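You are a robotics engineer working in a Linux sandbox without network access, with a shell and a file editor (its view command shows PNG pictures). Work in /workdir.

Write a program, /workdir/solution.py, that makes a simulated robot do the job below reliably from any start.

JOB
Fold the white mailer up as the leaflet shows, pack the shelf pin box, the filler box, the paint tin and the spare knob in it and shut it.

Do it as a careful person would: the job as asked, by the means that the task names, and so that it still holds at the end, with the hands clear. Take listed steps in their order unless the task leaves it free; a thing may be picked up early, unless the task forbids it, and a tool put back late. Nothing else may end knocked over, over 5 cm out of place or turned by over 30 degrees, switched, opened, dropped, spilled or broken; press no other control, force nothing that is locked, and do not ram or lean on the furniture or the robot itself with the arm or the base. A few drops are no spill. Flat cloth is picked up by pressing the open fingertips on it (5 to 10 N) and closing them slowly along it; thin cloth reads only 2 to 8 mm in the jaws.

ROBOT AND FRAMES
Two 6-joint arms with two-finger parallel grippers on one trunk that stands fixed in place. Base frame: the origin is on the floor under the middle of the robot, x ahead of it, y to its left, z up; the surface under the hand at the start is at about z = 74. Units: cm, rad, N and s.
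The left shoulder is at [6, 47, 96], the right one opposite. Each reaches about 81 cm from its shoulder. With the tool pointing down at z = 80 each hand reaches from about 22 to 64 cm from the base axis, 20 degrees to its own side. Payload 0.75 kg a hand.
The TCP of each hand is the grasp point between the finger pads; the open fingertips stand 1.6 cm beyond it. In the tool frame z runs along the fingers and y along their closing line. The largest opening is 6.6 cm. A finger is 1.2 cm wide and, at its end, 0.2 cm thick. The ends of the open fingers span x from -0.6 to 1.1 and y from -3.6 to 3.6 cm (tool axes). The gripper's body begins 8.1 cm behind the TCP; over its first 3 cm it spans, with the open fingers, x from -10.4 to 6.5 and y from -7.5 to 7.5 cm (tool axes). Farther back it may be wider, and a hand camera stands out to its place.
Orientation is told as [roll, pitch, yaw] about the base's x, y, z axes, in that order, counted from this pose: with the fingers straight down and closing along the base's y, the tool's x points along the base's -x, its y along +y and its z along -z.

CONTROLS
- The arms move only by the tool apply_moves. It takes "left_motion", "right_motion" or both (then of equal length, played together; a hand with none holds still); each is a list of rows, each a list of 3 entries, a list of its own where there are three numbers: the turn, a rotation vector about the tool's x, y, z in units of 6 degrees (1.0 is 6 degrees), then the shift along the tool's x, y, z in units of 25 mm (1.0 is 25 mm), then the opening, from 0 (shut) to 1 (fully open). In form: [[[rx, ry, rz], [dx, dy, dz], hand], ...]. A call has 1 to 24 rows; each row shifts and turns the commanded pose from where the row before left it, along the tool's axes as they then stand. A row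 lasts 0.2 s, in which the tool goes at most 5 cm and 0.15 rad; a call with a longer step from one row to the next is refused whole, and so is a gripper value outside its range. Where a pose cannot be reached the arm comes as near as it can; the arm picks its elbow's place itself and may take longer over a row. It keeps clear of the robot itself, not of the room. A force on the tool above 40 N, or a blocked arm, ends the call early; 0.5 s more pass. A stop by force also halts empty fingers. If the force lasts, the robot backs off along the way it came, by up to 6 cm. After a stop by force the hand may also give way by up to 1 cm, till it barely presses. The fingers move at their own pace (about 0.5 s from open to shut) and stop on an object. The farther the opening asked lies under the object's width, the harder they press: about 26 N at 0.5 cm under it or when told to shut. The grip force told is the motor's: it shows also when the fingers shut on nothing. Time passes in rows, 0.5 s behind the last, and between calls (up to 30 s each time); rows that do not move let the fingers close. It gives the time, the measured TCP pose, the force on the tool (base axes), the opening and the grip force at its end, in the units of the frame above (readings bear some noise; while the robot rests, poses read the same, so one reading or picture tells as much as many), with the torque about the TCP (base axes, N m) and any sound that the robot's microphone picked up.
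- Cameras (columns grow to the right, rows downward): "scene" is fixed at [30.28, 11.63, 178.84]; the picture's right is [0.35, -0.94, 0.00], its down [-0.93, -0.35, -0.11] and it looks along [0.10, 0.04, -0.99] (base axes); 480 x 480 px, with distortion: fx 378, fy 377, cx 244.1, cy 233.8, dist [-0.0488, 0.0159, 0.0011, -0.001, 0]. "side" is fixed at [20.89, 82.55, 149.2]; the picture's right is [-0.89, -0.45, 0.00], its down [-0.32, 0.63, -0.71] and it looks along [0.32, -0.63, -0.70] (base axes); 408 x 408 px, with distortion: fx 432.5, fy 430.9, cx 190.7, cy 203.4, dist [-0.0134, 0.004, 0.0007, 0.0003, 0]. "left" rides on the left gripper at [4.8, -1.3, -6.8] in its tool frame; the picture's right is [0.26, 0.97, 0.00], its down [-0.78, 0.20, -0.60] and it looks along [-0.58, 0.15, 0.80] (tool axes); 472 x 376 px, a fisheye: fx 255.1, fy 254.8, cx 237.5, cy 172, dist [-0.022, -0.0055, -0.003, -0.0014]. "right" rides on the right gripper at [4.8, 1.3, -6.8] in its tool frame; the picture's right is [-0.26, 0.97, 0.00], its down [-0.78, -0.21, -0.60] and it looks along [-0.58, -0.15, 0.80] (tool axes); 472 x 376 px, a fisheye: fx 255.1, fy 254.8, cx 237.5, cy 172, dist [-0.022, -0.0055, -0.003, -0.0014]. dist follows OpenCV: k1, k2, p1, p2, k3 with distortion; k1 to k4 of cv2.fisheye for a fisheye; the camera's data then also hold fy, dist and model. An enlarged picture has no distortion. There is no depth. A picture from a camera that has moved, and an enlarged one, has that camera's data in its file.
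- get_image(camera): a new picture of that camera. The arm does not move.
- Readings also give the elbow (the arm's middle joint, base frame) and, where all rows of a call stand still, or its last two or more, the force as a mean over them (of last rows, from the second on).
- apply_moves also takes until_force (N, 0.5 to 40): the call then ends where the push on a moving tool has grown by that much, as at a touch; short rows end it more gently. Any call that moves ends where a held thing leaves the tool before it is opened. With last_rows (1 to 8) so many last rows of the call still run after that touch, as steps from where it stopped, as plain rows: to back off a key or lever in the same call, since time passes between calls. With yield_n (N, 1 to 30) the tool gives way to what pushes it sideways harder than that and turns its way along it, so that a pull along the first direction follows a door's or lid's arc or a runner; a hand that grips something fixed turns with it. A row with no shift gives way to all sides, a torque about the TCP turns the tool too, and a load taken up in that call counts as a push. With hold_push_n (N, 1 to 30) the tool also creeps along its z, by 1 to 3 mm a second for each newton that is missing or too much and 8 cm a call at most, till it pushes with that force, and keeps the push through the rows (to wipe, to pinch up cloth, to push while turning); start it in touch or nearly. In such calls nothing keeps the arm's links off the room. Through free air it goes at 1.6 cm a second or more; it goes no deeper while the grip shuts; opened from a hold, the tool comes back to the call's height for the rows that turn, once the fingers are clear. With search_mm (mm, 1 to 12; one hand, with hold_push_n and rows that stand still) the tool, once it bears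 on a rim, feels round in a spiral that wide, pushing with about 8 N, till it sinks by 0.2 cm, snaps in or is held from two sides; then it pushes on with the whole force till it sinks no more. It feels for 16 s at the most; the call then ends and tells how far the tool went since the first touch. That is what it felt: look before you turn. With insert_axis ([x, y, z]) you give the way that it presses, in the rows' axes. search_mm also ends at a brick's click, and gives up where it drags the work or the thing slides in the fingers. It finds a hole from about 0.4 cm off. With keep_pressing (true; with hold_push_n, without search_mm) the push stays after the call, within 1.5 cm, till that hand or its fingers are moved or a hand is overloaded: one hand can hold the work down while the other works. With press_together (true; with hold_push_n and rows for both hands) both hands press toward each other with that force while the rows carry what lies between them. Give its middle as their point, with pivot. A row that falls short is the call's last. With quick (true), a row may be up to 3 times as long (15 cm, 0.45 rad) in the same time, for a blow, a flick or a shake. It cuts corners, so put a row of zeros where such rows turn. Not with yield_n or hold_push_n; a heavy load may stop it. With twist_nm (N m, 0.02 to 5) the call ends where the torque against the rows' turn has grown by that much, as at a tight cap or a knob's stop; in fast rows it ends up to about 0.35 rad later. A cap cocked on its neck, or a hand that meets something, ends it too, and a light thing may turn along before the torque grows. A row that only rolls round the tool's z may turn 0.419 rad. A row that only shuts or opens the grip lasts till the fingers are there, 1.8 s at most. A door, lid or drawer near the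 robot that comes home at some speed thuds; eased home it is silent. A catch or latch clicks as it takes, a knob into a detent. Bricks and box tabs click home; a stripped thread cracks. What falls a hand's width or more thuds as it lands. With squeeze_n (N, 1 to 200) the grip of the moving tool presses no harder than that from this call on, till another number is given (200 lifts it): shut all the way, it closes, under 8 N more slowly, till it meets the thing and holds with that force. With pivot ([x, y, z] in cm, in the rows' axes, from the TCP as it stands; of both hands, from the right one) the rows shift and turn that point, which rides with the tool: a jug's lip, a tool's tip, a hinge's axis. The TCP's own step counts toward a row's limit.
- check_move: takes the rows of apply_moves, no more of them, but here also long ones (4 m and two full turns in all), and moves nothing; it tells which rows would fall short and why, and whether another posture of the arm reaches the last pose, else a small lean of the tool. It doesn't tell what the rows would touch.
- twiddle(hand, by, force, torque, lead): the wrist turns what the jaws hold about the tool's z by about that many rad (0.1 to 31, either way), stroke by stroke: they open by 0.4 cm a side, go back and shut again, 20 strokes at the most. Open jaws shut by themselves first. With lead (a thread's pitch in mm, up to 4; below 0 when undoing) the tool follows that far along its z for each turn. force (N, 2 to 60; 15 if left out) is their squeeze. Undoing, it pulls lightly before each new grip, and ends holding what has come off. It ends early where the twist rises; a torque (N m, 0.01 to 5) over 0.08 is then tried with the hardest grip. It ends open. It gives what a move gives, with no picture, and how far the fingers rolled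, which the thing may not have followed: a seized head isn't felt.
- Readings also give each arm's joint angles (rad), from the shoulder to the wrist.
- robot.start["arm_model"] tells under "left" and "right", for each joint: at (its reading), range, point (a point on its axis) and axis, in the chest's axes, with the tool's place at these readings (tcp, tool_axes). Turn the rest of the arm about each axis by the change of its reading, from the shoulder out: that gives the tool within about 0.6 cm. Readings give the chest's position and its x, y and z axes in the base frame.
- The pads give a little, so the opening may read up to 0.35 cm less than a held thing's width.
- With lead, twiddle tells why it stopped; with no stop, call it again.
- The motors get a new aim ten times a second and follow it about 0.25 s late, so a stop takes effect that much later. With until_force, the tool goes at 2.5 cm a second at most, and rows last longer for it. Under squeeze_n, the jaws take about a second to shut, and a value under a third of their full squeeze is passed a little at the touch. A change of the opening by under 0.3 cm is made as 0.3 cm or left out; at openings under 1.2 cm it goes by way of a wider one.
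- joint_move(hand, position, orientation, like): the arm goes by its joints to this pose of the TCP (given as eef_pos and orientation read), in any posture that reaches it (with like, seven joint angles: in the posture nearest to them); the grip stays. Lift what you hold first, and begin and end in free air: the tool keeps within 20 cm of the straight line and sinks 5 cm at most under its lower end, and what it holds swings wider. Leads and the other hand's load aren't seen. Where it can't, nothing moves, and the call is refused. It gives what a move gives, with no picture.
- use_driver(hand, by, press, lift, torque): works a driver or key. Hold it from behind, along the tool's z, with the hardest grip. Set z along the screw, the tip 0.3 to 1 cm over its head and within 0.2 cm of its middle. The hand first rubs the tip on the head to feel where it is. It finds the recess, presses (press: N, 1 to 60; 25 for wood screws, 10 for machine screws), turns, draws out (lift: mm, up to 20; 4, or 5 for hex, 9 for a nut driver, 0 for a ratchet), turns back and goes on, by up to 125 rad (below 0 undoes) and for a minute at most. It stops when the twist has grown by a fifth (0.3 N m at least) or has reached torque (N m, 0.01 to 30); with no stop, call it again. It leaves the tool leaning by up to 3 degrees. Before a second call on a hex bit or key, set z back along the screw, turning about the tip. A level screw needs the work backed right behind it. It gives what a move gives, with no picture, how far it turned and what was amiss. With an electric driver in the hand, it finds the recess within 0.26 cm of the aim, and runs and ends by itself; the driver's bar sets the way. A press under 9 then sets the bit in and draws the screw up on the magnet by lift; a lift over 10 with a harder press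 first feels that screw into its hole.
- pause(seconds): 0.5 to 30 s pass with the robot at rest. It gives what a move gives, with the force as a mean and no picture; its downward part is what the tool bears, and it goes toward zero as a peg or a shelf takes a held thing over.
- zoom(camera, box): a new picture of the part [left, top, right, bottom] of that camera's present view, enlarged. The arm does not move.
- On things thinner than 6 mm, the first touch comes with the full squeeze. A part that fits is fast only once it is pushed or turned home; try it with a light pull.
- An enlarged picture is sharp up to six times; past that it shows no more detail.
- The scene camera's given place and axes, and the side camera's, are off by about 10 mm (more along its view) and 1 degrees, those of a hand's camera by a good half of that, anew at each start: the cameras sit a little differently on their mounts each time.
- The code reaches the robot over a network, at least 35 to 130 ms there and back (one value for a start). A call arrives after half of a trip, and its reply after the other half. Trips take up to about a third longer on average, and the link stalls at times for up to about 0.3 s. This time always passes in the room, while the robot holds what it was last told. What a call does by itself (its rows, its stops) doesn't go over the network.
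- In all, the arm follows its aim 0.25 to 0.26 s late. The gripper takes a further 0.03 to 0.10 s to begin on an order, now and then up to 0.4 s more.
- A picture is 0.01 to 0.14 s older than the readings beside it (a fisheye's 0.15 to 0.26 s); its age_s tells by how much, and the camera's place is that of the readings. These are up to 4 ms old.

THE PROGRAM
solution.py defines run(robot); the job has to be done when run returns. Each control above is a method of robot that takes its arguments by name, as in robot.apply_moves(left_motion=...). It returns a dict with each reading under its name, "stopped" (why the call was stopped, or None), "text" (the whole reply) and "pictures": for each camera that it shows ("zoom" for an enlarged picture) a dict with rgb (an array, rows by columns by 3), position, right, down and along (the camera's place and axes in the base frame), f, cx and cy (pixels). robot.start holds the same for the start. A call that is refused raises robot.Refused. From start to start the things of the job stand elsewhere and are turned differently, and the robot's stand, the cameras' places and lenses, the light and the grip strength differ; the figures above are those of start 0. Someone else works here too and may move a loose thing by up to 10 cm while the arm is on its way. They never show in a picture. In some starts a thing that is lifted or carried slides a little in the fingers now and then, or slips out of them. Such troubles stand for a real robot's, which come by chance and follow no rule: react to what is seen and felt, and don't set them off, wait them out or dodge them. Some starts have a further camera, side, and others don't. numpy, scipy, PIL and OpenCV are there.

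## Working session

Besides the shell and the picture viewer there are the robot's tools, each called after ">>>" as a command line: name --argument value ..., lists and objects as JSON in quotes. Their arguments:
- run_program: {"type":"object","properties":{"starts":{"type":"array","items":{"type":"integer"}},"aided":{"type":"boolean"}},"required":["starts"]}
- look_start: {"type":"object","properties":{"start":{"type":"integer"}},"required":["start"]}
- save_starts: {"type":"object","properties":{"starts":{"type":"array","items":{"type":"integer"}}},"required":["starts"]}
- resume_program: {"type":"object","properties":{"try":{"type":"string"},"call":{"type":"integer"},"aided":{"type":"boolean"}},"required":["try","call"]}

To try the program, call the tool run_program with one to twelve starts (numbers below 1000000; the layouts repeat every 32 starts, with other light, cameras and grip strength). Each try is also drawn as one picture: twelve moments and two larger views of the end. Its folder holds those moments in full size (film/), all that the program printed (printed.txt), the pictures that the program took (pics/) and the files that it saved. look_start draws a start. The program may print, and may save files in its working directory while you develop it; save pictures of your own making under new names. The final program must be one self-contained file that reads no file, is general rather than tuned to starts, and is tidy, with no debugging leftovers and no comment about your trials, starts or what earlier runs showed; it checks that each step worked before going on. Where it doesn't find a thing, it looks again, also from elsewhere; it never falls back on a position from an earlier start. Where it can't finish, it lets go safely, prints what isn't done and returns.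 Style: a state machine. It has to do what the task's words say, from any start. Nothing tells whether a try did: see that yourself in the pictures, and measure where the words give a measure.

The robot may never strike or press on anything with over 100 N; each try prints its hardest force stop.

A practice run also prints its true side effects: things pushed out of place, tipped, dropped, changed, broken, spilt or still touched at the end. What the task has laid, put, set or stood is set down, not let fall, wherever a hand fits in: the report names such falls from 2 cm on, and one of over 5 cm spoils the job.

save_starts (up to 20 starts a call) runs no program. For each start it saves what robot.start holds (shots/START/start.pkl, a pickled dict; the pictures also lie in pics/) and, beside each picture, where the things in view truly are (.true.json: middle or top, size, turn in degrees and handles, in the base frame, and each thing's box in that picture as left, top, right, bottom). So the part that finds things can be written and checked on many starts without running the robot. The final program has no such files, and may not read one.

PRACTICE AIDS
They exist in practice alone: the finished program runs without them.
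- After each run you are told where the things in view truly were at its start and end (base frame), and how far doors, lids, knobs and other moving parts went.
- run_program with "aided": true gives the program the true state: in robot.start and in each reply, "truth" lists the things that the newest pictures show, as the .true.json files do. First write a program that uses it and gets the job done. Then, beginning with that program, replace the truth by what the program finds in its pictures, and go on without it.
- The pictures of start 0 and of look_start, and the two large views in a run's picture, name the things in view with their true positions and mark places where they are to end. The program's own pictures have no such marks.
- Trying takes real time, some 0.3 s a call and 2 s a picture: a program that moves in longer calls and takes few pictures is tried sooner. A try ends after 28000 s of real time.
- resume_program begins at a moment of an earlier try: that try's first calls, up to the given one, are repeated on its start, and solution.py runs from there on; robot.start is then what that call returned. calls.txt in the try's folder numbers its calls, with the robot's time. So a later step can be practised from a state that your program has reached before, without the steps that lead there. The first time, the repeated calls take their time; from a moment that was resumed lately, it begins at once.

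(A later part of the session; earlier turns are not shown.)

View /workdir/runs/104_start181/film.png

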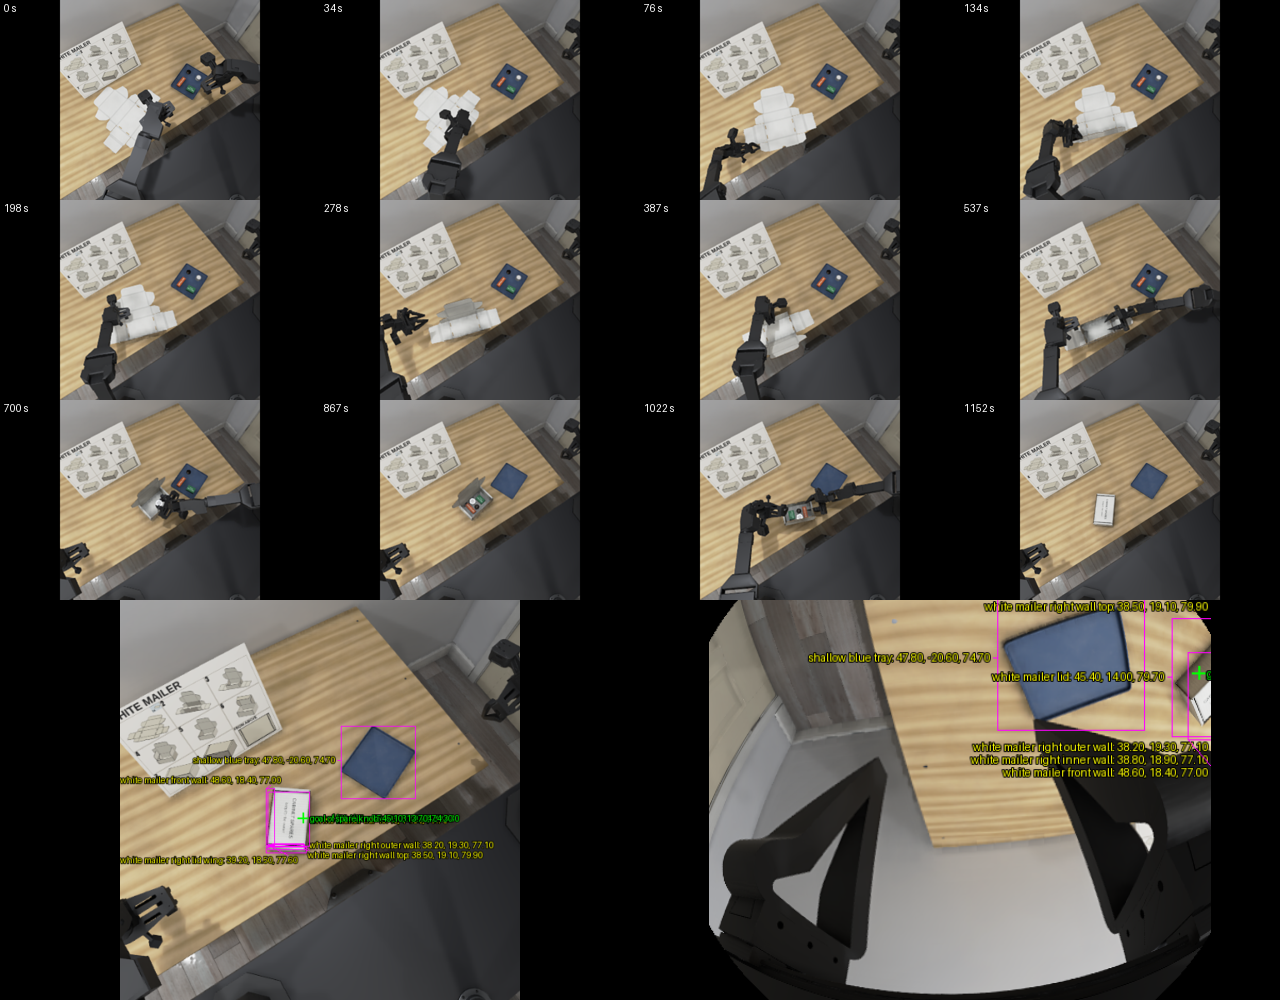

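```bash
cd /workdir && cat dev/pp.py; for n in 181 185; do ls runs/104_start$n/pics/*.png | xargs -n1 basename | sed 's/.png//' | tail -42 | tr '\n' ' '; echo; done
```

```text
# usage: pp.py RUN_S name name ... [size]
import sys,glob,cv2,numpy as np
a=sys.argv[2:]; size=int(a.pop()[1:]) if a[-1][0]=='s' else 300; ims=[]
for n in a:
    f=glob.glob('/workdir/runs/%s/pics/%03d_*.png'%(sys.argv[1].replace('_','_start'),int(n)))[0]; im=cv2.imread(f); im=cv2.resize(im,(size,size*376//472),interpolation=cv2.INTER_AREA); cv2.putText(im,f.split('/')[-1][:-4],(3,14),0,.5,(0,0,255),1); ims.append(im)
w=min(len(ims),1200//size); ims+=[ims[0]*0]*(-len(ims)%w)
cv2.imwrite('/workdir/tmp/pk.png',np.vstack([np.hstack(ims[i:i+w]) for i in range(0,len(ims),w)]))
321_left 324_left 328_left 353_left 356_left 365_left 368_left 371_right 378_left 401_left 406_right 409_right 420_right 428_right 445_left 454_left 464_right 481_left 491_left 500_right 508_right 519_right 527_left 537_left 541_left 548_left 554_left 562_left 568_right 574_left 584_left 588_left 595_left 602_left 609_left 614_left 626_left 630_left 643_left 646_left 653_left 660_left 
386_left 389_left 392_right 403_left 427_left 431_right 436_left 444_left 449_right 463_left 474_left 484_left 492_left 503_right 517_left 527_left 536_right 553_left 562_left 569_left 577_left 582_right 590_left 601_left 607_left 614_left 620_left 629_left 635_right 646_left 656_left 660_left 667_left 674_left 681_left 685_left 696_left 700_left 711_left 714_left 720_left 726_left 
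```

```bash
cd /workdir && python dev/pp.py 104_185 577 590 607 629 656 667 685 726
```

```text
(no output)
```

View /workdir/tmp/pk.png

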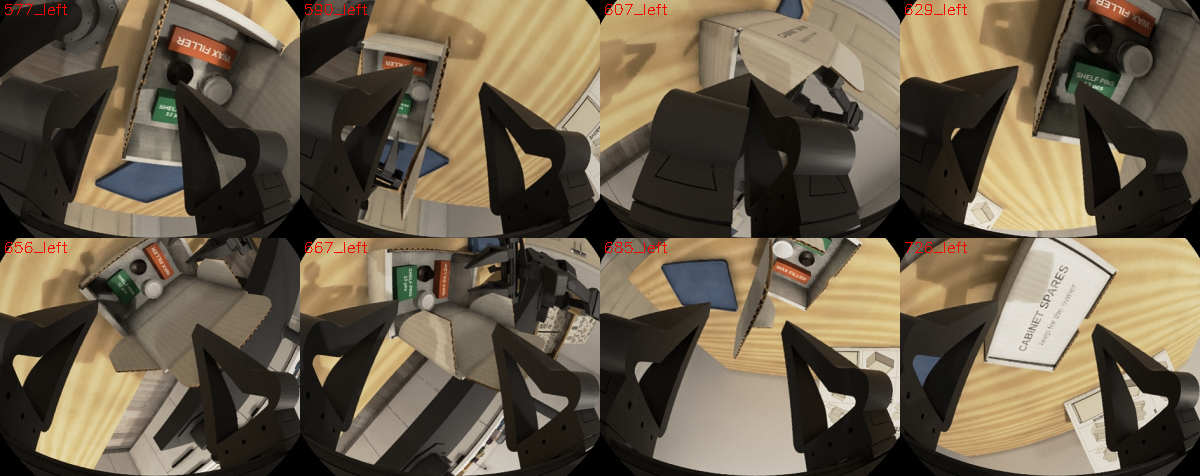

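>>> run_program --starts '[189,190,191,192,193,194,195,196,197,198,199,200]'

```text
start 189: the program ran to its end; ended at 1256 s after 663 calls; force stops 0; side effects: none; picture: runs/105_start189/film.png
truly, at the start (base frame, cm): white mailer middle [46.4, 25.6, 74.1], turned -66.0 degrees; shelf pin box middle [46.0, -19.1, 75.4], turned 152.0 degrees; white mailer inside top [46.8, 25.8, 74.3], turned -66.0 degrees; filler box middle [39.9, -14.3, 75.3], turned -125.0 degrees; paint tin middle [51.1, -10.9, 75.5], turned 148.0 degrees; spare knob middle [44.9, -6.6, 75.5], turned 148.0 degrees; white mailer front wall middle [38.9, 22.2, 74.1], turned to 0.0 degrees (shut 90.0, open 0.0); white mailer right front ear middle [43.4, 12.3, 74.1], turned to -0.0 degrees (shut 90.0, open 0.0); shallow blue tray middle [45.4, -13.0, 74.7], turned 148.0 degrees; white mailer left front ear middle [34.5, 32.1, 74.1], turned to -0.0 degrees (shut 90.0, open 0.0); white mailer right outer wall middle [51.3, 14.9, 74.1], turned to -0.0 degrees (shut 90.0, open 0.0); white mailer right wall top middle [52.6, 11.9, 74.1], turned to 0.0 degrees (shut 90.0, open 0.0); white mailer right inner wall middle [53.9, 9.0, 74.1], turned to 0.0 degrees (shut 90.0, open 0.0); white mailer left outer wall middle [41.6, 36.3, 74.1], turned to -0.0 degrees (shut 90.0, open 0.0); white mailer left wall top middle [40.2, 39.2, 74.1], turned to 0.0 degrees (shut 90.0, open 0.0); white mailer back wall middle [54.0, 29.0, 74.1], turned to -0.0 degrees (shut 90.0, open 0.0)
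truly, at the end (base frame, cm): white mailer middle [45.4, 14.3, 74.2], turned 136.0 degrees; shelf pin box middle [42.8, 17.1, 75.3], turned -132.0 degrees; white mailer inside top [45.1, 14.0, 74.3], turned 136.0 degrees; filler box middle [48.4, 11.2, 75.2], turned -134.0 degrees; paint tin middle [43.9, 12.4, 75.4], turned 166.0 degrees; spare knob middle [46.8, 14.8, 75.4], turned -179.0 degrees; white mailer right wall top middle [39.3, 20.2, 79.9], turned to 93.4 degrees (shut 90.0, open 0.0); white mailer right front ear middle [41.4, 22.4, 76.9], turned to 89.5 degrees (shut 90.0, open 0.0); white mailer right outer wall middle [39.0, 20.5, 77.1], turned to 89.5 degrees (shut 90.0, open 0.0); white mailer right lid wing middle [39.9, 19.5, 77.6], turned to 92.6 degrees (shut 90.0, open 0.0); white mailer right inner wall middle [39.5, 20.0, 77.1], turned to 85.9 degrees (shut 90.0, open 0.0); white mailer right back ear middle [37.2, 18.1, 76.9], turned to 89.5 degrees (shut 90.0, open 0.0); shallow blue tray middle [45.4, -13.1, 74.7], turned 148.0 degrees; white mailer front wall middle [49.2, 18.2, 77.0], turned to 89.2 degrees (shut 90.0, open 0.0); white mailer tuck flap middle [49.0, 18.0, 76.9], turned to 88.3 degrees (shut 90.0, open 0.0); white mailer lid middle [45.4, 14.3, 79.7], turned to 91.2 degrees (shut 90.0, open 0.0)
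truly, parts that move: white mailer front wall turns from 90 (shut) to 0 (open) degrees: 0 at the start, 0 to 140.3 on the way, 89.2 at the end; white mailer right front ear turns from 90 (shut) to 0 (open) degrees: -0 at the start, -10.5 to 157.8 on the way, 89.5 at the end; white mailer left front ear turns from 90 (shut) to 0 (open) degrees: -0 at the start, -10.1 to 151.1 on the way, 89.5 at the end; white mailer right outer wall turns from 90 (shut) to 0 (open) degrees: -0 at the start, -0 to 90.5 on the way, 89.5 at the end; white mailer right wall top turns from 90 (shut) to 0 (open) degrees: 0 at the start, -0.4 to 99.2 on the way, 93.4 at the end; white mailer right inner wall turns from 90 (shut) to 0 (open) degrees: 0 at the start, -0.3 to 107.7 on the way, 85.9 at the end; white mailer left outer wall turns from 90 (shut) to 0 (open) degrees: -0 at the start, -0 to 90.4 on the way, 89.5 at the end; white mailer left wall top turns from 90 (shut) to 0 (open) degrees: 0 at the start, -0.1 to 98.8 on the way, 94.9 at the end
Trouble while folding the tuck flap: the mailer is not where it was expected
The mailer is folded, packed and shut.

start 190: the program ran to its end; ended at 1251 s after 655 calls; force stops 0; side effects: none; picture: runs/105_start190/film.png
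truly, at the start (base frame, cm): white mailer middle [43.4, 19.2, 74.1], turned -84.0 degrees; shelf pin box middle [40.3, -17.8, 75.4], turned 99.0 degrees; white mailer inside top [43.8, 19.3, 74.3], turned -84.0 degrees; filler box middle [40.4, -10.1, 75.3], turned -178.0 degrees; paint tin middle [49.9, -17.0, 75.5], turned 95.0 degrees; spare knob middle [49.6, -9.5, 75.5], turned 95.0 degrees; white mailer front wall middle [35.2, 18.3, 74.1], turned to 0.0 degrees (shut 90.0, open 0.0); white mailer right front ear middle [36.5, 7.5, 74.1], turned to -0.0 degrees (shut 90.0, open 0.0); white mailer left front ear middle [34.0, 29.1, 74.1], turned to -0.0 degrees (shut 90.0, open 0.0); white mailer right outer wall middle [44.7, 7.6, 74.1], turned to -0.0 degrees (shut 90.0, open 0.0); shallow blue tray middle [44.8, -13.7, 74.7], turned 95.0 degrees; white mailer left outer wall middle [42.1, 30.9, 74.1], turned to -0.0 degrees (shut 90.0, open 0.0); white mailer back wall middle [51.6, 20.2, 74.1], turned to -0.0 degrees (shut 90.0, open 0.0); white mailer right wall top middle [45.1, 4.3, 74.1], turned to 0.0 degrees (shut 90.0, open 0.0); white mailer left wall top middle [41.7, 34.1, 74.1], turned to 0.0 degrees (shut 90.0, open 0.0); white mailer right back ear middle [52.7, 9.4, 74.1], turned to 0.0 degrees (shut 90.0, open 0.0)
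truly, at the end (base frame, cm): white mailer middle [45.3, 15.2, 74.1], turned 137.0 degrees; shelf pin box middle [42.9, 18.0, 75.3], turned 49.0 degrees; white mailer inside top [45.1, 14.9, 74.3], turned 137.0 degrees; filler box middle [48.8, 12.2, 75.2], turned 46.0 degrees; paint tin middle [44.1, 12.9, 75.4], turned -74.0 degrees; spare knob middle [47.5, 16.1, 75.4], turned 167.0 degrees; white mailer right wall top middle [39.1, 20.9, 79.9], turned to 93.3 degrees (shut 90.0, open 0.0); white mailer right front ear middle [41.1, 23.2, 76.9], turned to 89.5 degrees (shut 90.0, open 0.0); white mailer right outer wall middle [38.8, 21.2, 77.1], turned to 89.5 degrees (shut 90.0, open 0.0); white mailer right lid wing middle [39.6, 20.3, 77.6], turned to 89.4 degrees (shut 90.0, open 0.0); white mailer right inner wall middle [39.3, 20.7, 77.1], turned to 86.0 degrees (shut 90.0, open 0.0); white mailer right back ear middle [37.1, 18.7, 76.9], turned to 89.5 degrees (shut 90.0, open 0.0); white mailer front wall middle [49.0, 19.2, 77.0], turned to 89.2 degrees (shut 90.0, open 0.0); shallow blue tray middle [44.8, -13.7, 74.7], turned 95.0 degrees; white mailer tuck flap middle [48.8, 18.9, 76.9], turned to 88.3 degrees (shut 90.0, open 0.0); white mailer lid middle [45.3, 15.1, 79.7], turned to 91.3 degrees (shut 90.0, open 0.0)
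truly, parts that move: white mailer front wall turns from 90 (shut) to 0 (open) degrees: 0 at the start, -0.1 to 139.1 on the way, 89.2 at the end; white mailer right front ear turns from 90 (shut) to 0 (open) degrees: -0 at the start, -8.2 to 156.3 on the way, 89.5 at the end; white mailer left front ear turns from 90 (shut) to 0 (open) degrees: -0 at the start, -7.1 to 149.1 on the way, 89.5 at the end; white mailer right outer wall turns from 90 (shut) to 0 (open) degrees: -0 at the start, -0.2 to 90.5 on the way, 89.5 at the end; white mailer left outer wall turns from 90 (shut) to 0 (open) degrees: -0 at the start, -0 to 90.4 on the way, 89.5 at the end; white mailer back wall turns from 90 (shut) to 0 (open) degrees: -0 at the start, -0.1 to 138.6 on the way, 91.2 at the end; white mailer right wall top turns from 90 (shut) to 0 (open) degrees: 0 at the start, -0.1 to 99.1 on the way, 93.3 at the end; white mailer left wall top turns from 90 (shut) to 0 (open) degrees: 0 at the start, -0.1 to 99.5 on the way, 94.8 at the end
The mailer is folded, packed and shut.

start 191: the program ran to its end; ended at 1202 s after 649 calls; force stops 0; side effects: none; picture: runs/105_start191/film.png
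truly, at the start (base frame, cm): white mailer middle [44.1, 35.2, 74.1], turned -133.0 degrees; shelf pin box middle [40.2, -7.2, 75.4], turned 80.0 degrees; white mailer inside top [44.4, 35.0, 74.3], turned -133.0 degrees; filler box middle [42.8, 0.1, 75.3], turned 163.0 degrees; paint tin middle [49.5, -9.5, 75.5], turned 76.0 degrees; spare knob middle [51.7, -2.3, 75.5], turned 76.0 degrees; white mailer back wall middle [50.2, 29.6, 74.1], turned to -0.0 degrees (shut 90.0, open 0.0); white mailer front wall middle [38.1, 40.9, 74.1], turned to 0.0 degrees (shut 90.0, open 0.0); white mailer right outer wall middle [36.1, 26.6, 74.1], turned to -0.0 degrees (shut 90.0, open 0.0); white mailer left outer wall middle [52.1, 43.8, 74.1], turned to -0.0 degrees (shut 90.0, open 0.0); white mailer right back ear middle [42.7, 21.7, 74.1], turned to 0.0 degrees (shut 90.0, open 0.0); white mailer right front ear middle [30.7, 32.8, 74.1], turned to -0.0 degrees (shut 90.0, open 0.0); white mailer left back ear middle [57.5, 37.6, 74.1], turned to 0.0 degrees (shut 90.0, open 0.0); white mailer right wall top middle [33.9, 24.3, 74.1], turned to 0.0 degrees (shut 90.0, open 0.0); white mailer left front ear middle [45.5, 48.7, 74.1], turned to -0.0 degrees (shut 90.0, open 0.0); white mailer left wall top middle [54.3, 46.2, 74.1], turned to 0.0 degrees (shut 90.0, open 0.0)
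truly, at the end (base frame, cm): white mailer middle [47.6, 21.9, 74.2], turned -21.0 degrees; shelf pin box middle [50.7, 20.2, 75.3], turned -111.0 degrees; white mailer inside top [47.8, 22.3, 74.3], turned -21.0 degrees; filler box middle [43.5, 23.5, 75.2], turned -111.0 degrees; paint tin middle [48.2, 24.5, 75.4], turned 5.0 degrees; spare knob middle [45.8, 20.8, 75.4], turned 103.0 degrees; white mailer left wall top middle [39.7, 25.0, 79.9], turned to 93.2 degrees (shut 90.0, open 0.0); white mailer left back ear middle [40.8, 27.7, 76.9], turned to 89.5 degrees (shut 90.0, open 0.0); white mailer left lid wing middle [40.6, 24.7, 77.6], turned to 92.9 degrees (shut 90.0, open 0.0); white mailer left outer wall middle [39.4, 25.1, 77.1], turned to 89.5 degrees (shut 90.0, open 0.0); white mailer left inner wall middle [40.0, 24.8, 77.1], turned to 86.1 degrees (shut 90.0, open 0.0); white mailer back wall middle [49.6, 26.9, 77.1], turned to 91.2 degrees (shut 90.0, open 0.0); white mailer lid middle [47.6, 21.9, 79.7], turned to 91.2 degrees (shut 90.0, open 0.0); white mailer left front ear middle [38.6, 22.1, 76.9], turned to 89.5 degrees (shut 90.0, open 0.0); white mailer right wall top middle [55.6, 18.8, 79.9], turned to 95.0 degrees (shut 90.0, open 0.0); white mailer tuck flap middle [45.8, 17.1, 77.0], turned to 88.4 degrees (shut 90.0, open 0.0)
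truly, parts that move: white mailer back wall turns from 90 (shut) to 0 (open) degrees: -0 at the start, -0.1 to 138 on the way, 91.2 at the end; white mailer front wall turns from 90 (shut) to 0 (open) degrees: 0 at the start, -0.1 to 142.6 on the way, 89.2 at the end; white mailer right outer wall turns from 90 (shut) to 0 (open) degrees: -0 at the start, -0.6 to 90.5 on the way, 89.5 at the end; white mailer left outer wall turns from 90 (shut) to 0 (open) degrees: -0 at the start, -0 to 90.4 on the way, 89.5 at the end; white mailer right back ear turns from 90 (shut) to 0 (open) degrees: 0 at the start, -5.1 to 159 on the way, 89.5 at the end; white mailer right front ear turns from 90 (shut) to 0 (open) degrees: -0 at the start, -16.6 to 154.9 on the way, 89.5 at the end; white mailer left back ear turns from 90 (shut) to 0 (open) degrees: 0 at the start, -1.4 to 148 on the way, 89.5 at the end; white mailer right wall top turns from 90 (shut) to 0 (open) degrees: 0 at the start, -0.6 to 99.2 on the way, 95 at the end
The mailer is folded, packed and shut.

start 192: the program ran to its end; ended at 1144 s after 598 calls; force stops 0; side effects: none; picture: runs/105_start192/film.png
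truly, at the start (base frame, cm): white mailer middle [49.4, 24.3, 74.1], turned 16.0 degrees; shelf pin box middle [41.0, -12.2, 75.4], turned 175.0 degrees; white mailer inside top [49.3, 24.7, 74.3], turned 16.0 degrees; filler box middle [33.5, -10.2, 75.3], turned -102.0 degrees; paint tin middle [42.5, -2.8, 75.5], turned 171.0 degrees; spare knob middle [35.2, -1.1, 75.5], turned 171.0 degrees; white mailer left outer wall middle [38.1, 21.1, 74.1], turned to -0.0 degrees (shut 90.0, open 0.0); white mailer left wall top middle [35.0, 20.2, 74.1], turned to 0.0 degrees (shut 90.0, open 0.0); white mailer left back ear middle [36.7, 29.2, 74.1], turned to 0.0 degrees (shut 90.0, open 0.0); white mailer left inner wall middle [31.9, 19.3, 74.1], turned to 0.0 degrees (shut 90.0, open 0.0); white mailer left front ear middle [41.2, 13.5, 74.1], turned to -0.0 degrees (shut 90.0, open 0.0); white mailer back wall middle [47.1, 32.3, 74.1], turned to -0.0 degrees (shut 90.0, open 0.0); white mailer left lid wing middle [35.4, 37.5, 74.1], turned to 0.0 degrees (shut 90.0, open 0.0); white mailer front wall middle [51.7, 16.3, 74.1], turned to 0.0 degrees (shut 90.0, open 0.0); white mailer lid middle [44.9, 40.1, 74.1], turned to -0.0 degrees (shut 90.0, open 0.0); white mailer right back ear middle [57.6, 35.1, 74.1], turned to 0.0 degrees (shut 90.0, open 0.0)
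truly, at the end (base frame, cm): white mailer middle [46.1, 22.5, 74.2], turned -40.0 degrees; shelf pin box middle [48.9, 19.7, 75.3], turned -130.0 degrees; white mailer inside top [46.3, 22.8, 74.3], turned -40.0 degrees; filler box middle [42.6, 26.1, 75.2], turned 49.0 degrees; paint tin middle [47.1, 25.2, 75.4], turned -8.0 degrees; spare knob middle [44.5, 21.8, 75.4], turned 157.0 degrees; white mailer left wall top middle [39.5, 28.0, 79.9], turned to 93.3 degrees (shut 90.0, open 0.0); white mailer left back ear middle [41.4, 30.2, 76.9], turned to 89.5 degrees (shut 90.0, open 0.0); white mailer left outer wall middle [39.3, 28.2, 77.1], turned to 89.5 degrees (shut 90.0, open 0.0); white mailer left lid wing middle [40.4, 27.3, 77.6], turned to 96.7 degrees (shut 90.0, open 0.0); white mailer left inner wall middle [39.8, 27.7, 77.1], turned to 85.9 degrees (shut 90.0, open 0.0); white mailer left front ear middle [37.6, 25.6, 76.9], turned to 89.5 degrees (shut 90.0, open 0.0); white mailer lid middle [46.1, 22.5, 79.7], turned to 91.1 degrees (shut 90.0, open 0.0); white mailer back wall middle [49.5, 26.6, 77.1], turned to 91.3 degrees (shut 90.0, open 0.0); white mailer tuck flap middle [42.8, 18.6, 77.0], turned to 88.4 degrees (shut 90.0, open 0.0); white mailer front wall middle [42.6, 18.3, 77.0], turned to 89.1 degrees (shut 90.0, open 0.0)
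truly, parts that move: white mailer left outer wall turns from 90 (shut) to 0 (open) degrees: -0 at the start, -0 to 90.5 on the way, 89.5 at the end; white mailer left wall top turns from 90 (shut) to 0 (open) degrees: 0 at the start, -0.1 to 99 on the way, 93.3 at the end; white mailer left back ear turns from 90 (shut) to 0 (open) degrees: 0 at the start, -4 to 156.2 on the way, 89.5 at the end; white mailer left inner wall turns from 90 (shut) to 0 (open) degrees: 0 at the start, 0 to 104.7 on the way, 85.9 at the end; white mailer left front ear turns from 90 (shut) to 0 (open) degrees: -0 at the start, -5.9 to 158 on the way, 89.5 at the end; white mailer back wall turns from 90 (shut) to 0 (open) degrees: -0 at the start, -0.3 to 137.6 on the way, 91.3 at the end; white mailer left lid wing turns from 90 (shut) to 0 (open) degrees: 0 at the start, 0 to 165.8 on the way, 96.7 at the end; white mailer front wall turns from 90 (shut) to 0 (open) degrees: 0 at the start, 0 to 138.4 on the way, 89.1 at the end
The mailer is folded, packed and shut.

start 193: the program ran to its end; ended at 1278 s after 705 calls; force stops 0; side effects: none; picture: runs/105_start193/film.png
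truly, at the start (base frame, cm): white mailer middle [36.7, 27.5, 74.1], turned -70.0 degrees; shelf pin box middle [23.4, -9.1, 75.4], turned 84.0 degrees; white mailer inside top [37.0, 27.6, 74.3], turned -70.0 degrees; filler box middle [25.6, -1.7, 75.3], turned 167.0 degrees; paint tin middle [32.9, -10.9, 75.5], turned 80.0 degrees; spare knob middle [34.6, -3.6, 75.5], turned 80.0 degrees; white mailer back wall middle [44.5, 30.4, 74.1], turned to -0.0 degrees (shut 90.0, open 0.0); white mailer right back ear middle [48.1, 20.2, 74.1], turned to 0.0 degrees (shut 90.0, open 0.0); white mailer lid middle [52.1, 33.2, 74.1], turned to -0.0 degrees (shut 90.0, open 0.0); white mailer right lid wing middle [55.6, 24.0, 74.1], turned to 0.0 degrees (shut 90.0, open 0.0); shallow blue tray middle [28.8, -6.4, 74.7], turned 80.0 degrees; white mailer right outer wall middle [40.8, 16.5, 74.1], turned to -0.0 degrees (shut 90.0, open 0.0); white mailer left back ear middle [40.5, 40.5, 74.1], turned to 0.0 degrees (shut 90.0, open 0.0); white mailer left lid wing middle [48.7, 42.4, 74.1], turned to 0.0 degrees (shut 90.0, open 0.0); white mailer right wall top middle [41.9, 13.4, 74.1], turned to 0.0 degrees (shut 90.0, open 0.0); white mailer left outer wall middle [32.6, 38.5, 74.1], turned to -0.0 degrees (shut 90.0, open 0.0)
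truly, at the end (base frame, cm): white mailer middle [45.6, 14.0, 74.2], turned 134.0 degrees; shelf pin box middle [43.0, 16.8, 75.3], turned -137.0 degrees; white mailer inside top [45.3, 13.8, 74.3], turned 134.0 degrees; filler box middle [48.5, 10.5, 75.2], turned -137.0 degrees; paint tin middle [44.2, 11.9, 75.4], turned 49.0 degrees; spare knob middle [47.2, 14.5, 75.4], turned 25.0 degrees; white mailer right wall top middle [39.7, 20.2, 79.9], turned to 93.3 degrees (shut 90.0, open 0.0); white mailer right front ear middle [41.9, 22.3, 76.9], turned to 89.5 degrees (shut 90.0, open 0.0); white mailer right outer wall middle [39.5, 20.4, 77.1], turned to 89.5 degrees (shut 90.0, open 0.0); white mailer right lid wing middle [40.4, 19.4, 77.6], turned to 96.0 degrees (shut 90.0, open 0.0); white mailer right inner wall middle [40.0, 19.9, 77.1], turned to 85.9 degrees (shut 90.0, open 0.0); white mailer right back ear middle [37.6, 18.1, 76.9], turned to 89.5 degrees (shut 90.0, open 0.0); white mailer front wall middle [49.5, 17.8, 77.0], turned to 89.2 degrees (shut 90.0, open 0.0); white mailer tuck flap middle [49.3, 17.6, 77.0], turned to 88.4 degrees (shut 90.0, open 0.0); white mailer lid middle [45.6, 14.0, 79.7], turned to 91.1 degrees (shut 90.0, open 0.0); mailer leaflet middle [73.5, 32.7, 87.3], turned -83.0 degrees
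truly, parts that move: white mailer back wall turns from 90 (shut) to 0 (open) degrees: -0 at the start, -0 to 137.8 on the way, 91.2 at the end; white mailer right back ear turns from 90 (shut) to 0 (open) degrees: 0 at the start, -1.4 to 155.1 on the way, 89.5 at the end; white mailer lid turns from 90 (shut) to 0 (open) degrees: -0 at the start, -4.2 to 91.2 on the way, 91.1 at the end; white mailer right lid wing turns from 90 (shut) to 0 (open) degrees: 0 at the start, -0.6 to 164.3 on the way, 96 at the end; white mailer right outer wall turns from 90 (shut) to 0 (open) degrees: -0 at the start, -0.1 to 90.4 on the way, 89.5 at the end; white mailer left back ear turns from 90 (shut) to 0 (open) degrees: 0 at the start, -5 to 153.4 on the way, 89.5 at the end; white mailer left lid wing turns from 90 (shut) to 0 (open) degrees: 0 at the start, 0 to 159.3 on the way, 93 at the end; white mailer right wall top turns from 90 (shut) to 0 (open) degrees: 0 at the start, -0.1 to 99.5 on the way, 93.3 at the end
Trouble while folding the lid's wings: the mailer is not where it was expected
Trouble while folding the lid's wings: the mailer is not where it was expected
The mailer is folded, packed and shut.

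start 194: the program ran to its end; ended at 1265 s after 664 calls; force stops 0; side effects: none; picture: runs/105_start194/film.png
truly, at the start (base frame, cm): white mailer middle [37.4, 20.1, 74.1], turned -53.0 degrees; shelf pin box middle [40.5, -18.0, 75.4], turned 145.0 degrees; white mailer inside top [37.7, 20.3, 74.3], turned -53.0 degrees; filler box middle [35.1, -12.5, 75.3], turned -132.0 degrees; paint tin middle [46.6, -10.5, 75.5], turned 141.0 degrees; spare knob middle [41.1, -5.5, 75.5], turned 141.0 degrees; white mailer front wall middle [30.7, 15.1, 74.1], turned to 0.0 degrees (shut 90.0, open 0.0); white mailer back wall middle [44.0, 25.1, 74.1], turned to -0.0 degrees (shut 90.0, open 0.0); white mailer right outer wall middle [44.4, 10.7, 74.1], turned to -0.0 degrees (shut 90.0, open 0.0); white mailer left outer wall middle [30.3, 29.5, 74.1], turned to -0.0 degrees (shut 90.0, open 0.0); white mailer right front ear middle [37.4, 6.5, 74.1], turned to -0.0 degrees (shut 90.0, open 0.0); white mailer left front ear middle [24.3, 23.9, 74.1], turned to -0.0 degrees (shut 90.0, open 0.0); white mailer right back ear middle [50.4, 16.3, 74.1], turned to 0.0 degrees (shut 90.0, open 0.0); white mailer left back ear middle [37.3, 33.7, 74.1], turned to 0.0 degrees (shut 90.0, open 0.0); white mailer right wall top middle [46.4, 8.1, 74.1], turned to 0.0 degrees (shut 90.0, open 0.0); white mailer left wall top middle [28.3, 32.1, 74.1], turned to 0.0 degrees (shut 90.0, open 0.0)
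truly, at the end (base frame, cm): white mailer middle [45.3, 16.0, 74.2], turned 138.0 degrees; shelf pin box middle [41.8, 18.2, 75.3], turned 39.0 degrees; white mailer inside top [45.0, 15.7, 74.3], turned 138.0 degrees; filler box middle [47.2, 12.1, 75.2], turned -133.0 degrees; paint tin middle [42.4, 14.0, 75.4], turned 46.0 degrees; spare knob middle [45.6, 14.4, 75.4], turned 63.0 degrees; white mailer right wall top middle [39.0, 21.7, 79.9], turned to 93.3 degrees (shut 90.0, open 0.0); white mailer right front ear middle [41.1, 24.0, 76.9], turned to 89.5 degrees (shut 90.0, open 0.0); white mailer right outer wall middle [38.7, 22.0, 77.1], turned to 89.5 degrees (shut 90.0, open 0.0); white mailer right lid wing middle [39.6, 21.1, 77.6], turned to 92.9 degrees (shut 90.0, open 0.0); white mailer right inner wall middle [39.3, 21.5, 77.1], turned to 86.0 degrees (shut 90.0, open 0.0); white mailer right back ear middle [37.0, 19.5, 76.9], turned to 89.5 degrees (shut 90.0, open 0.0); white mailer front wall middle [49.0, 20.0, 77.0], turned to 89.2 degrees (shut 90.0, open 0.0); white mailer tuck flap middle [48.7, 19.8, 77.0], turned to 88.4 degrees (shut 90.0, open 0.0); white mailer lid middle [45.3, 16.0, 79.7], turned to 91.2 degrees (shut 90.0, open 0.0); shallow blue tray middle [40.9, -12.0, 74.7], turned 141.0 degrees
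truly, parts that move: white mailer front wall turns from 90 (shut) to 0 (open) degrees: 0 at the start, 0 to 139 on the way, 89.2 at the end; white mailer back wall turns from 90 (shut) to 0 (open) degrees: -0 at the start, -0.2 to 138.1 on the way, 91.2 at the end; white mailer right outer wall turns from 90 (shut) to 0 (open) degrees: -0 at the start, -0 to 90.5 on the way, 89.5 at the end; white mailer left outer wall turns from 90 (shut) to 0 (open) degrees: -0 at the start, -1.4 to 90.4 on the way, 89.6 at the end; white mailer right front ear turns from 90 (shut) to 0 (open) degrees: -0 at the start, -7.9 to 159.2 on the way, 89.5 at the end; white mailer left front ear turns from 90 (shut) to 0 (open) degrees: -0 at the start, -5.8 to 156.8 on the way, 89.5 at the end; white mailer right back ear turns from 90 (shut) to 0 (open) degrees: 0 at the start, -1.4 to 154 on the way, 89.5 at the end; white mailer left back ear turns from 90 (shut) to 0 (open) degrees: 0 at the start, -4.7 to 158 on the way, 89.5 at the end
The mailer is folded, packed and shut.

start 195: the program ran to its end; ended at 1304 s after 697 calls; force stops 0; side effects: none; picture: runs/105_start195/film.png
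truly, at the start (base frame, cm): white mailer middle [42.1, 33.7, 74.1], turned 171.0 degrees; shelf pin box middle [43.5, -11.0, 75.4], turned -109.0 degrees; white mailer inside top [42.0, 33.3, 74.3], turned 171.0 degrees; filler box middle [39.7, -17.7, 75.3], turned -26.0 degrees; paint tin middle [34.6, -7.2, 75.5], turned -113.0 degrees; spare knob middle [31.3, -14.0, 75.5], turned -113.0 degrees; white mailer back wall middle [40.7, 25.5, 74.1], turned to -0.0 degrees (shut 90.0, open 0.0); white mailer front wall middle [43.4, 41.9, 74.1], turned to 0.0 degrees (shut 90.0, open 0.0); shallow blue tray middle [37.6, -12.5, 74.7], turned -113.0 degrees; white mailer right outer wall middle [30.5, 35.6, 74.1], turned to -0.0 degrees (shut 90.0, open 0.0); white mailer right back ear middle [30.0, 27.4, 74.1], turned to 0.0 degrees (shut 90.0, open 0.0); white mailer left outer wall middle [53.7, 31.8, 74.1], turned to -0.0 degrees (shut 90.0, open 0.0); white mailer right front ear middle [32.7, 43.5, 74.1], turned to -0.0 degrees (shut 90.0, open 0.0); white mailer right wall top middle [27.3, 36.2, 74.1], turned to -0.0 degrees (shut 90.0, open 0.0); white mailer left back ear middle [51.5, 23.9, 74.1], turned to 0.0 degrees (shut 90.0, open 0.0); white mailer lid middle [39.4, 17.5, 74.1], turned to -0.0 degrees (shut 90.0, open 0.0)
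truly, at the end (base frame, cm): white mailer middle [48.7, 12.6, 74.1], turned -49.0 degrees; shelf pin box middle [51.0, 10.2, 75.3], turned 40.0 degrees; white mailer inside top [49.0, 12.9, 74.3], turned -49.0 degrees; filler box middle [45.3, 16.5, 75.2], turned 41.0 degrees; paint tin middle [49.7, 15.3, 75.4], turned -68.0 degrees; spare knob middle [46.7, 12.6, 75.4], turned -15.0 degrees; white mailer left wall top middle [43.0, 19.1, 79.9], turned to 93.5 degrees (shut 90.0, open 0.0); white mailer left back ear middle [45.3, 21.0, 76.9], turned to 89.5 degrees (shut 90.0, open 0.0); white mailer left outer wall middle [42.8, 19.3, 77.1], turned to 89.5 degrees (shut 90.0, open 0.0); white mailer left lid wing middle [43.7, 18.4, 77.6], turned to 93.3 degrees (shut 90.0, open 0.0); white mailer left inner wall middle [43.3, 18.8, 77.1], turned to 85.8 degrees (shut 90.0, open 0.0); white mailer left front ear middle [40.7, 17.0, 76.9], turned to 89.5 degrees (shut 90.0, open 0.0); shallow blue tray middle [37.6, -12.5, 74.7], turned -113.0 degrees; white mailer lid middle [48.7, 12.7, 79.7], turned to 91.2 degrees (shut 90.0, open 0.0); white mailer back wall middle [52.7, 16.2, 77.1], turned to 91.3 degrees (shut 90.0, open 0.0)
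truly, parts that move: white mailer back wall turns from 90 (shut) to 0 (open) degrees: -0 at the start, -0.3 to 138.1 on the way, 91.3 at the end; white mailer front wall turns from 90 (shut) to 0 (open) degrees: 0 at the start, 0 to 140.3 on the way, 89.1 at the end; white mailer right outer wall turns from 90 (shut) to 0 (open) degrees: -0 at the start, -0 to 90.4 on the way, 89.5 at the end; white mailer right back ear turns from 90 (shut) to 0 (open) degrees: 0 at the start, -4.8 to 154.3 on the way, 89.5 at the end; white mailer left outer wall turns from 90 (shut) to 0 (open) degrees: -0 at the start, -0 to 90.5 on the way, 89.5 at the end; white mailer right front ear turns from 90 (shut) to 0 (open) degrees: -0 at the start, -13.8 to 153.8 on the way, 89.5 at the end; white mailer right wall top turns from 90 (shut) to 0 (open) degrees: -0 at the start, -0.5 to 98.5 on the way, 91.1 at the end; white mailer left back ear turns from 90 (shut) to 0 (open) degrees: 0 at the start, -1.4 to 154.5 on the way, 89.5 at the end
The mailer is folded, packed and shut.

start 196: the program ran to its end; ended at 1173 s after 622 calls; force stops 0; side effects: none; picture: runs/105_start196/film.png
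truly, at the start (base frame, cm): white mailer middle [48.7, 24.7, 74.1], turned -35.0 degrees; shelf pin box middle [50.4, -13.4, 75.4], turned -85.0 degrees; white mailer inside top [48.9, 25.1, 74.3], turned -35.0 degrees; filler box middle [49.7, -21.1, 75.3], turned -2.0 degrees; paint tin middle [40.8, -13.5, 75.5], turned -89.0 degrees; spare knob middle [40.5, -21.0, 75.5], turned -89.0 degrees; white mailer left front ear middle [35.1, 24.3, 74.1], turned to -0.0 degrees (shut 90.0, open 0.0); white mailer front wall middle [43.9, 18.0, 74.1], turned to 0.0 degrees (shut 90.0, open 0.0); white mailer left outer wall middle [39.1, 31.5, 74.1], turned to -0.0 degrees (shut 90.0, open 0.0); white mailer left wall top middle [36.4, 33.4, 74.1], turned to 0.0 degrees (shut 90.0, open 0.0); white mailer left inner wall middle [33.8, 35.2, 74.1], turned to 0.0 degrees (shut 90.0, open 0.0); shallow blue tray middle [45.6, -17.1, 74.7], turned -89.0 degrees; white mailer left back ear middle [44.5, 37.7, 74.1], turned to 0.0 degrees (shut 90.0, open 0.0); white mailer back wall middle [53.5, 31.5, 74.1], turned to -0.0 degrees (shut 90.0, open 0.0); white mailer right front ear middle [52.9, 11.8, 74.1], turned to -0.0 degrees (shut 90.0, open 0.0); white mailer right outer wall middle [58.3, 18.0, 74.1], turned to -0.0 degrees (shut 90.0, open 0.0)
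truly, at the end (base frame, cm): white mailer middle [44.5, 13.5, 74.2], turned 135.0 degrees; shelf pin box middle [41.7, 16.5, 75.3], turned 45.0 degrees; white mailer inside top [44.2, 13.3, 74.3], turned 135.0 degrees; filler box middle [47.7, 10.2, 75.2], turned 44.0 degrees; paint tin middle [42.8, 11.6, 75.4], turned -178.0 degrees; spare knob middle [46.0, 14.1, 75.4], turned 79.0 degrees; white mailer right wall top middle [38.5, 19.6, 79.9], turned to 93.7 degrees (shut 90.0, open 0.0); white mailer right front ear middle [40.7, 21.8, 76.9], turned to 89.5 degrees (shut 90.0, open 0.0); white mailer right outer wall middle [38.3, 19.8, 77.1], turned to 89.5 degrees (shut 90.0, open 0.0); white mailer right lid wing middle [39.1, 18.9, 77.6], turned to 92.5 degrees (shut 90.0, open 0.0); white mailer right inner wall middle [38.8, 19.3, 77.1], turned to 85.6 degrees (shut 90.0, open 0.0); shallow blue tray middle [46.7, -17.4, 74.7], turned -89.0 degrees; white mailer right back ear middle [36.4, 17.5, 76.9], turned to 89.5 degrees (shut 90.0, open 0.0); white mailer front wall middle [48.4, 17.4, 77.0], turned to 89.2 degrees (shut 90.0, open 0.0); white mailer tuck flap middle [48.2, 17.1, 76.9], turned to 88.3 degrees (shut 90.0, open 0.0); white mailer lid middle [44.5, 13.5, 79.7], turned to 91.3 degrees (shut 90.0, open 0.0)
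truly, parts that move: white mailer left front ear turns from 90 (shut) to 0 (open) degrees: -0 at the start, -6.3 to 150.5 on the way, 89.5 at the end; white mailer front wall turns from 90 (shut) to 0 (open) degrees: 0 at the start, 0 to 139 on the way, 89.2 at the end; white mailer left outer wall turns from 90 (shut) to 0 (open) degrees: -0 at the start, -0.4 to 90.4 on the way, 89.6 at the end; white mailer left wall top turns from 90 (shut) to 0 (open) degrees: 0 at the start, -0.3 to 99.7 on the way, 94.9 at the end; white mailer left inner wall turns from 90 (shut) to 0 (open) degrees: 0 at the start, -0.1 to 101.4 on the way, 85 at the end; white mailer left back ear turns from 90 (shut) to 0 (open) degrees: 0 at the start, -4.5 to 155.7 on the way, 89.5 at the end; white mailer back wall turns from 90 (shut) to 0 (open) degrees: -0 at the start, -0.2 to 137.7 on the way, 91.2 at the end; white mailer right front ear turns from 90 (shut) to 0 (open) degrees: -0 at the start, -7.9 to 155 on the way, 89.5 at the end
The mailer is folded, packed and shut.

start 197: the program ran to its end; ended at 1227 s after 632 calls; force stops 0; side effects: none; picture: runs/105_start197/film.png
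truly, at the start (base frame, cm): white mailer middle [36.3, 36.9, 74.1], turned -117.0 degrees; shelf pin box middle [45.0, -5.2, 75.4], turned -148.0 degrees; white mailer inside top [36.6, 36.7, 74.3], turned -117.0 degrees; filler box middle [37.8, -8.1, 75.3], turned -65.0 degrees; paint tin middle [40.5, 3.3, 75.5], turned -152.0 degrees; spare knob middle [33.7, 0.1, 75.5], turned -152.0 degrees; white mailer front wall middle [28.9, 40.6, 74.1], turned to 0.0 degrees (shut 90.0, open 0.0); white mailer right front ear middle [24.1, 30.8, 74.1], turned to -0.0 degrees (shut 90.0, open 0.0); white mailer right outer wall middle [31.0, 26.4, 74.1], turned to -0.0 degrees (shut 90.0, open 0.0); white mailer back wall middle [43.7, 33.1, 74.1], turned to -0.0 degrees (shut 90.0, open 0.0); white mailer left front ear middle [33.9, 50.3, 74.1], turned to -0.0 degrees (shut 90.0, open 0.0); white mailer left outer wall middle [41.6, 47.4, 74.1], turned to -0.0 degrees (shut 90.0, open 0.0); white mailer right wall top middle [29.5, 23.5, 74.1], turned to 0.0 degrees (shut 90.0, open 0.0); white mailer right back ear middle [38.7, 23.5, 74.1], turned to 0.0 degrees (shut 90.0, open 0.0); white mailer left wall top middle [43.0, 50.3, 74.1], turned to 0.0 degrees (shut 90.0, open 0.0); white mailer right inner wall middle [28.1, 20.7, 74.1], turned to 0.0 degrees (shut 90.0, open 0.0)
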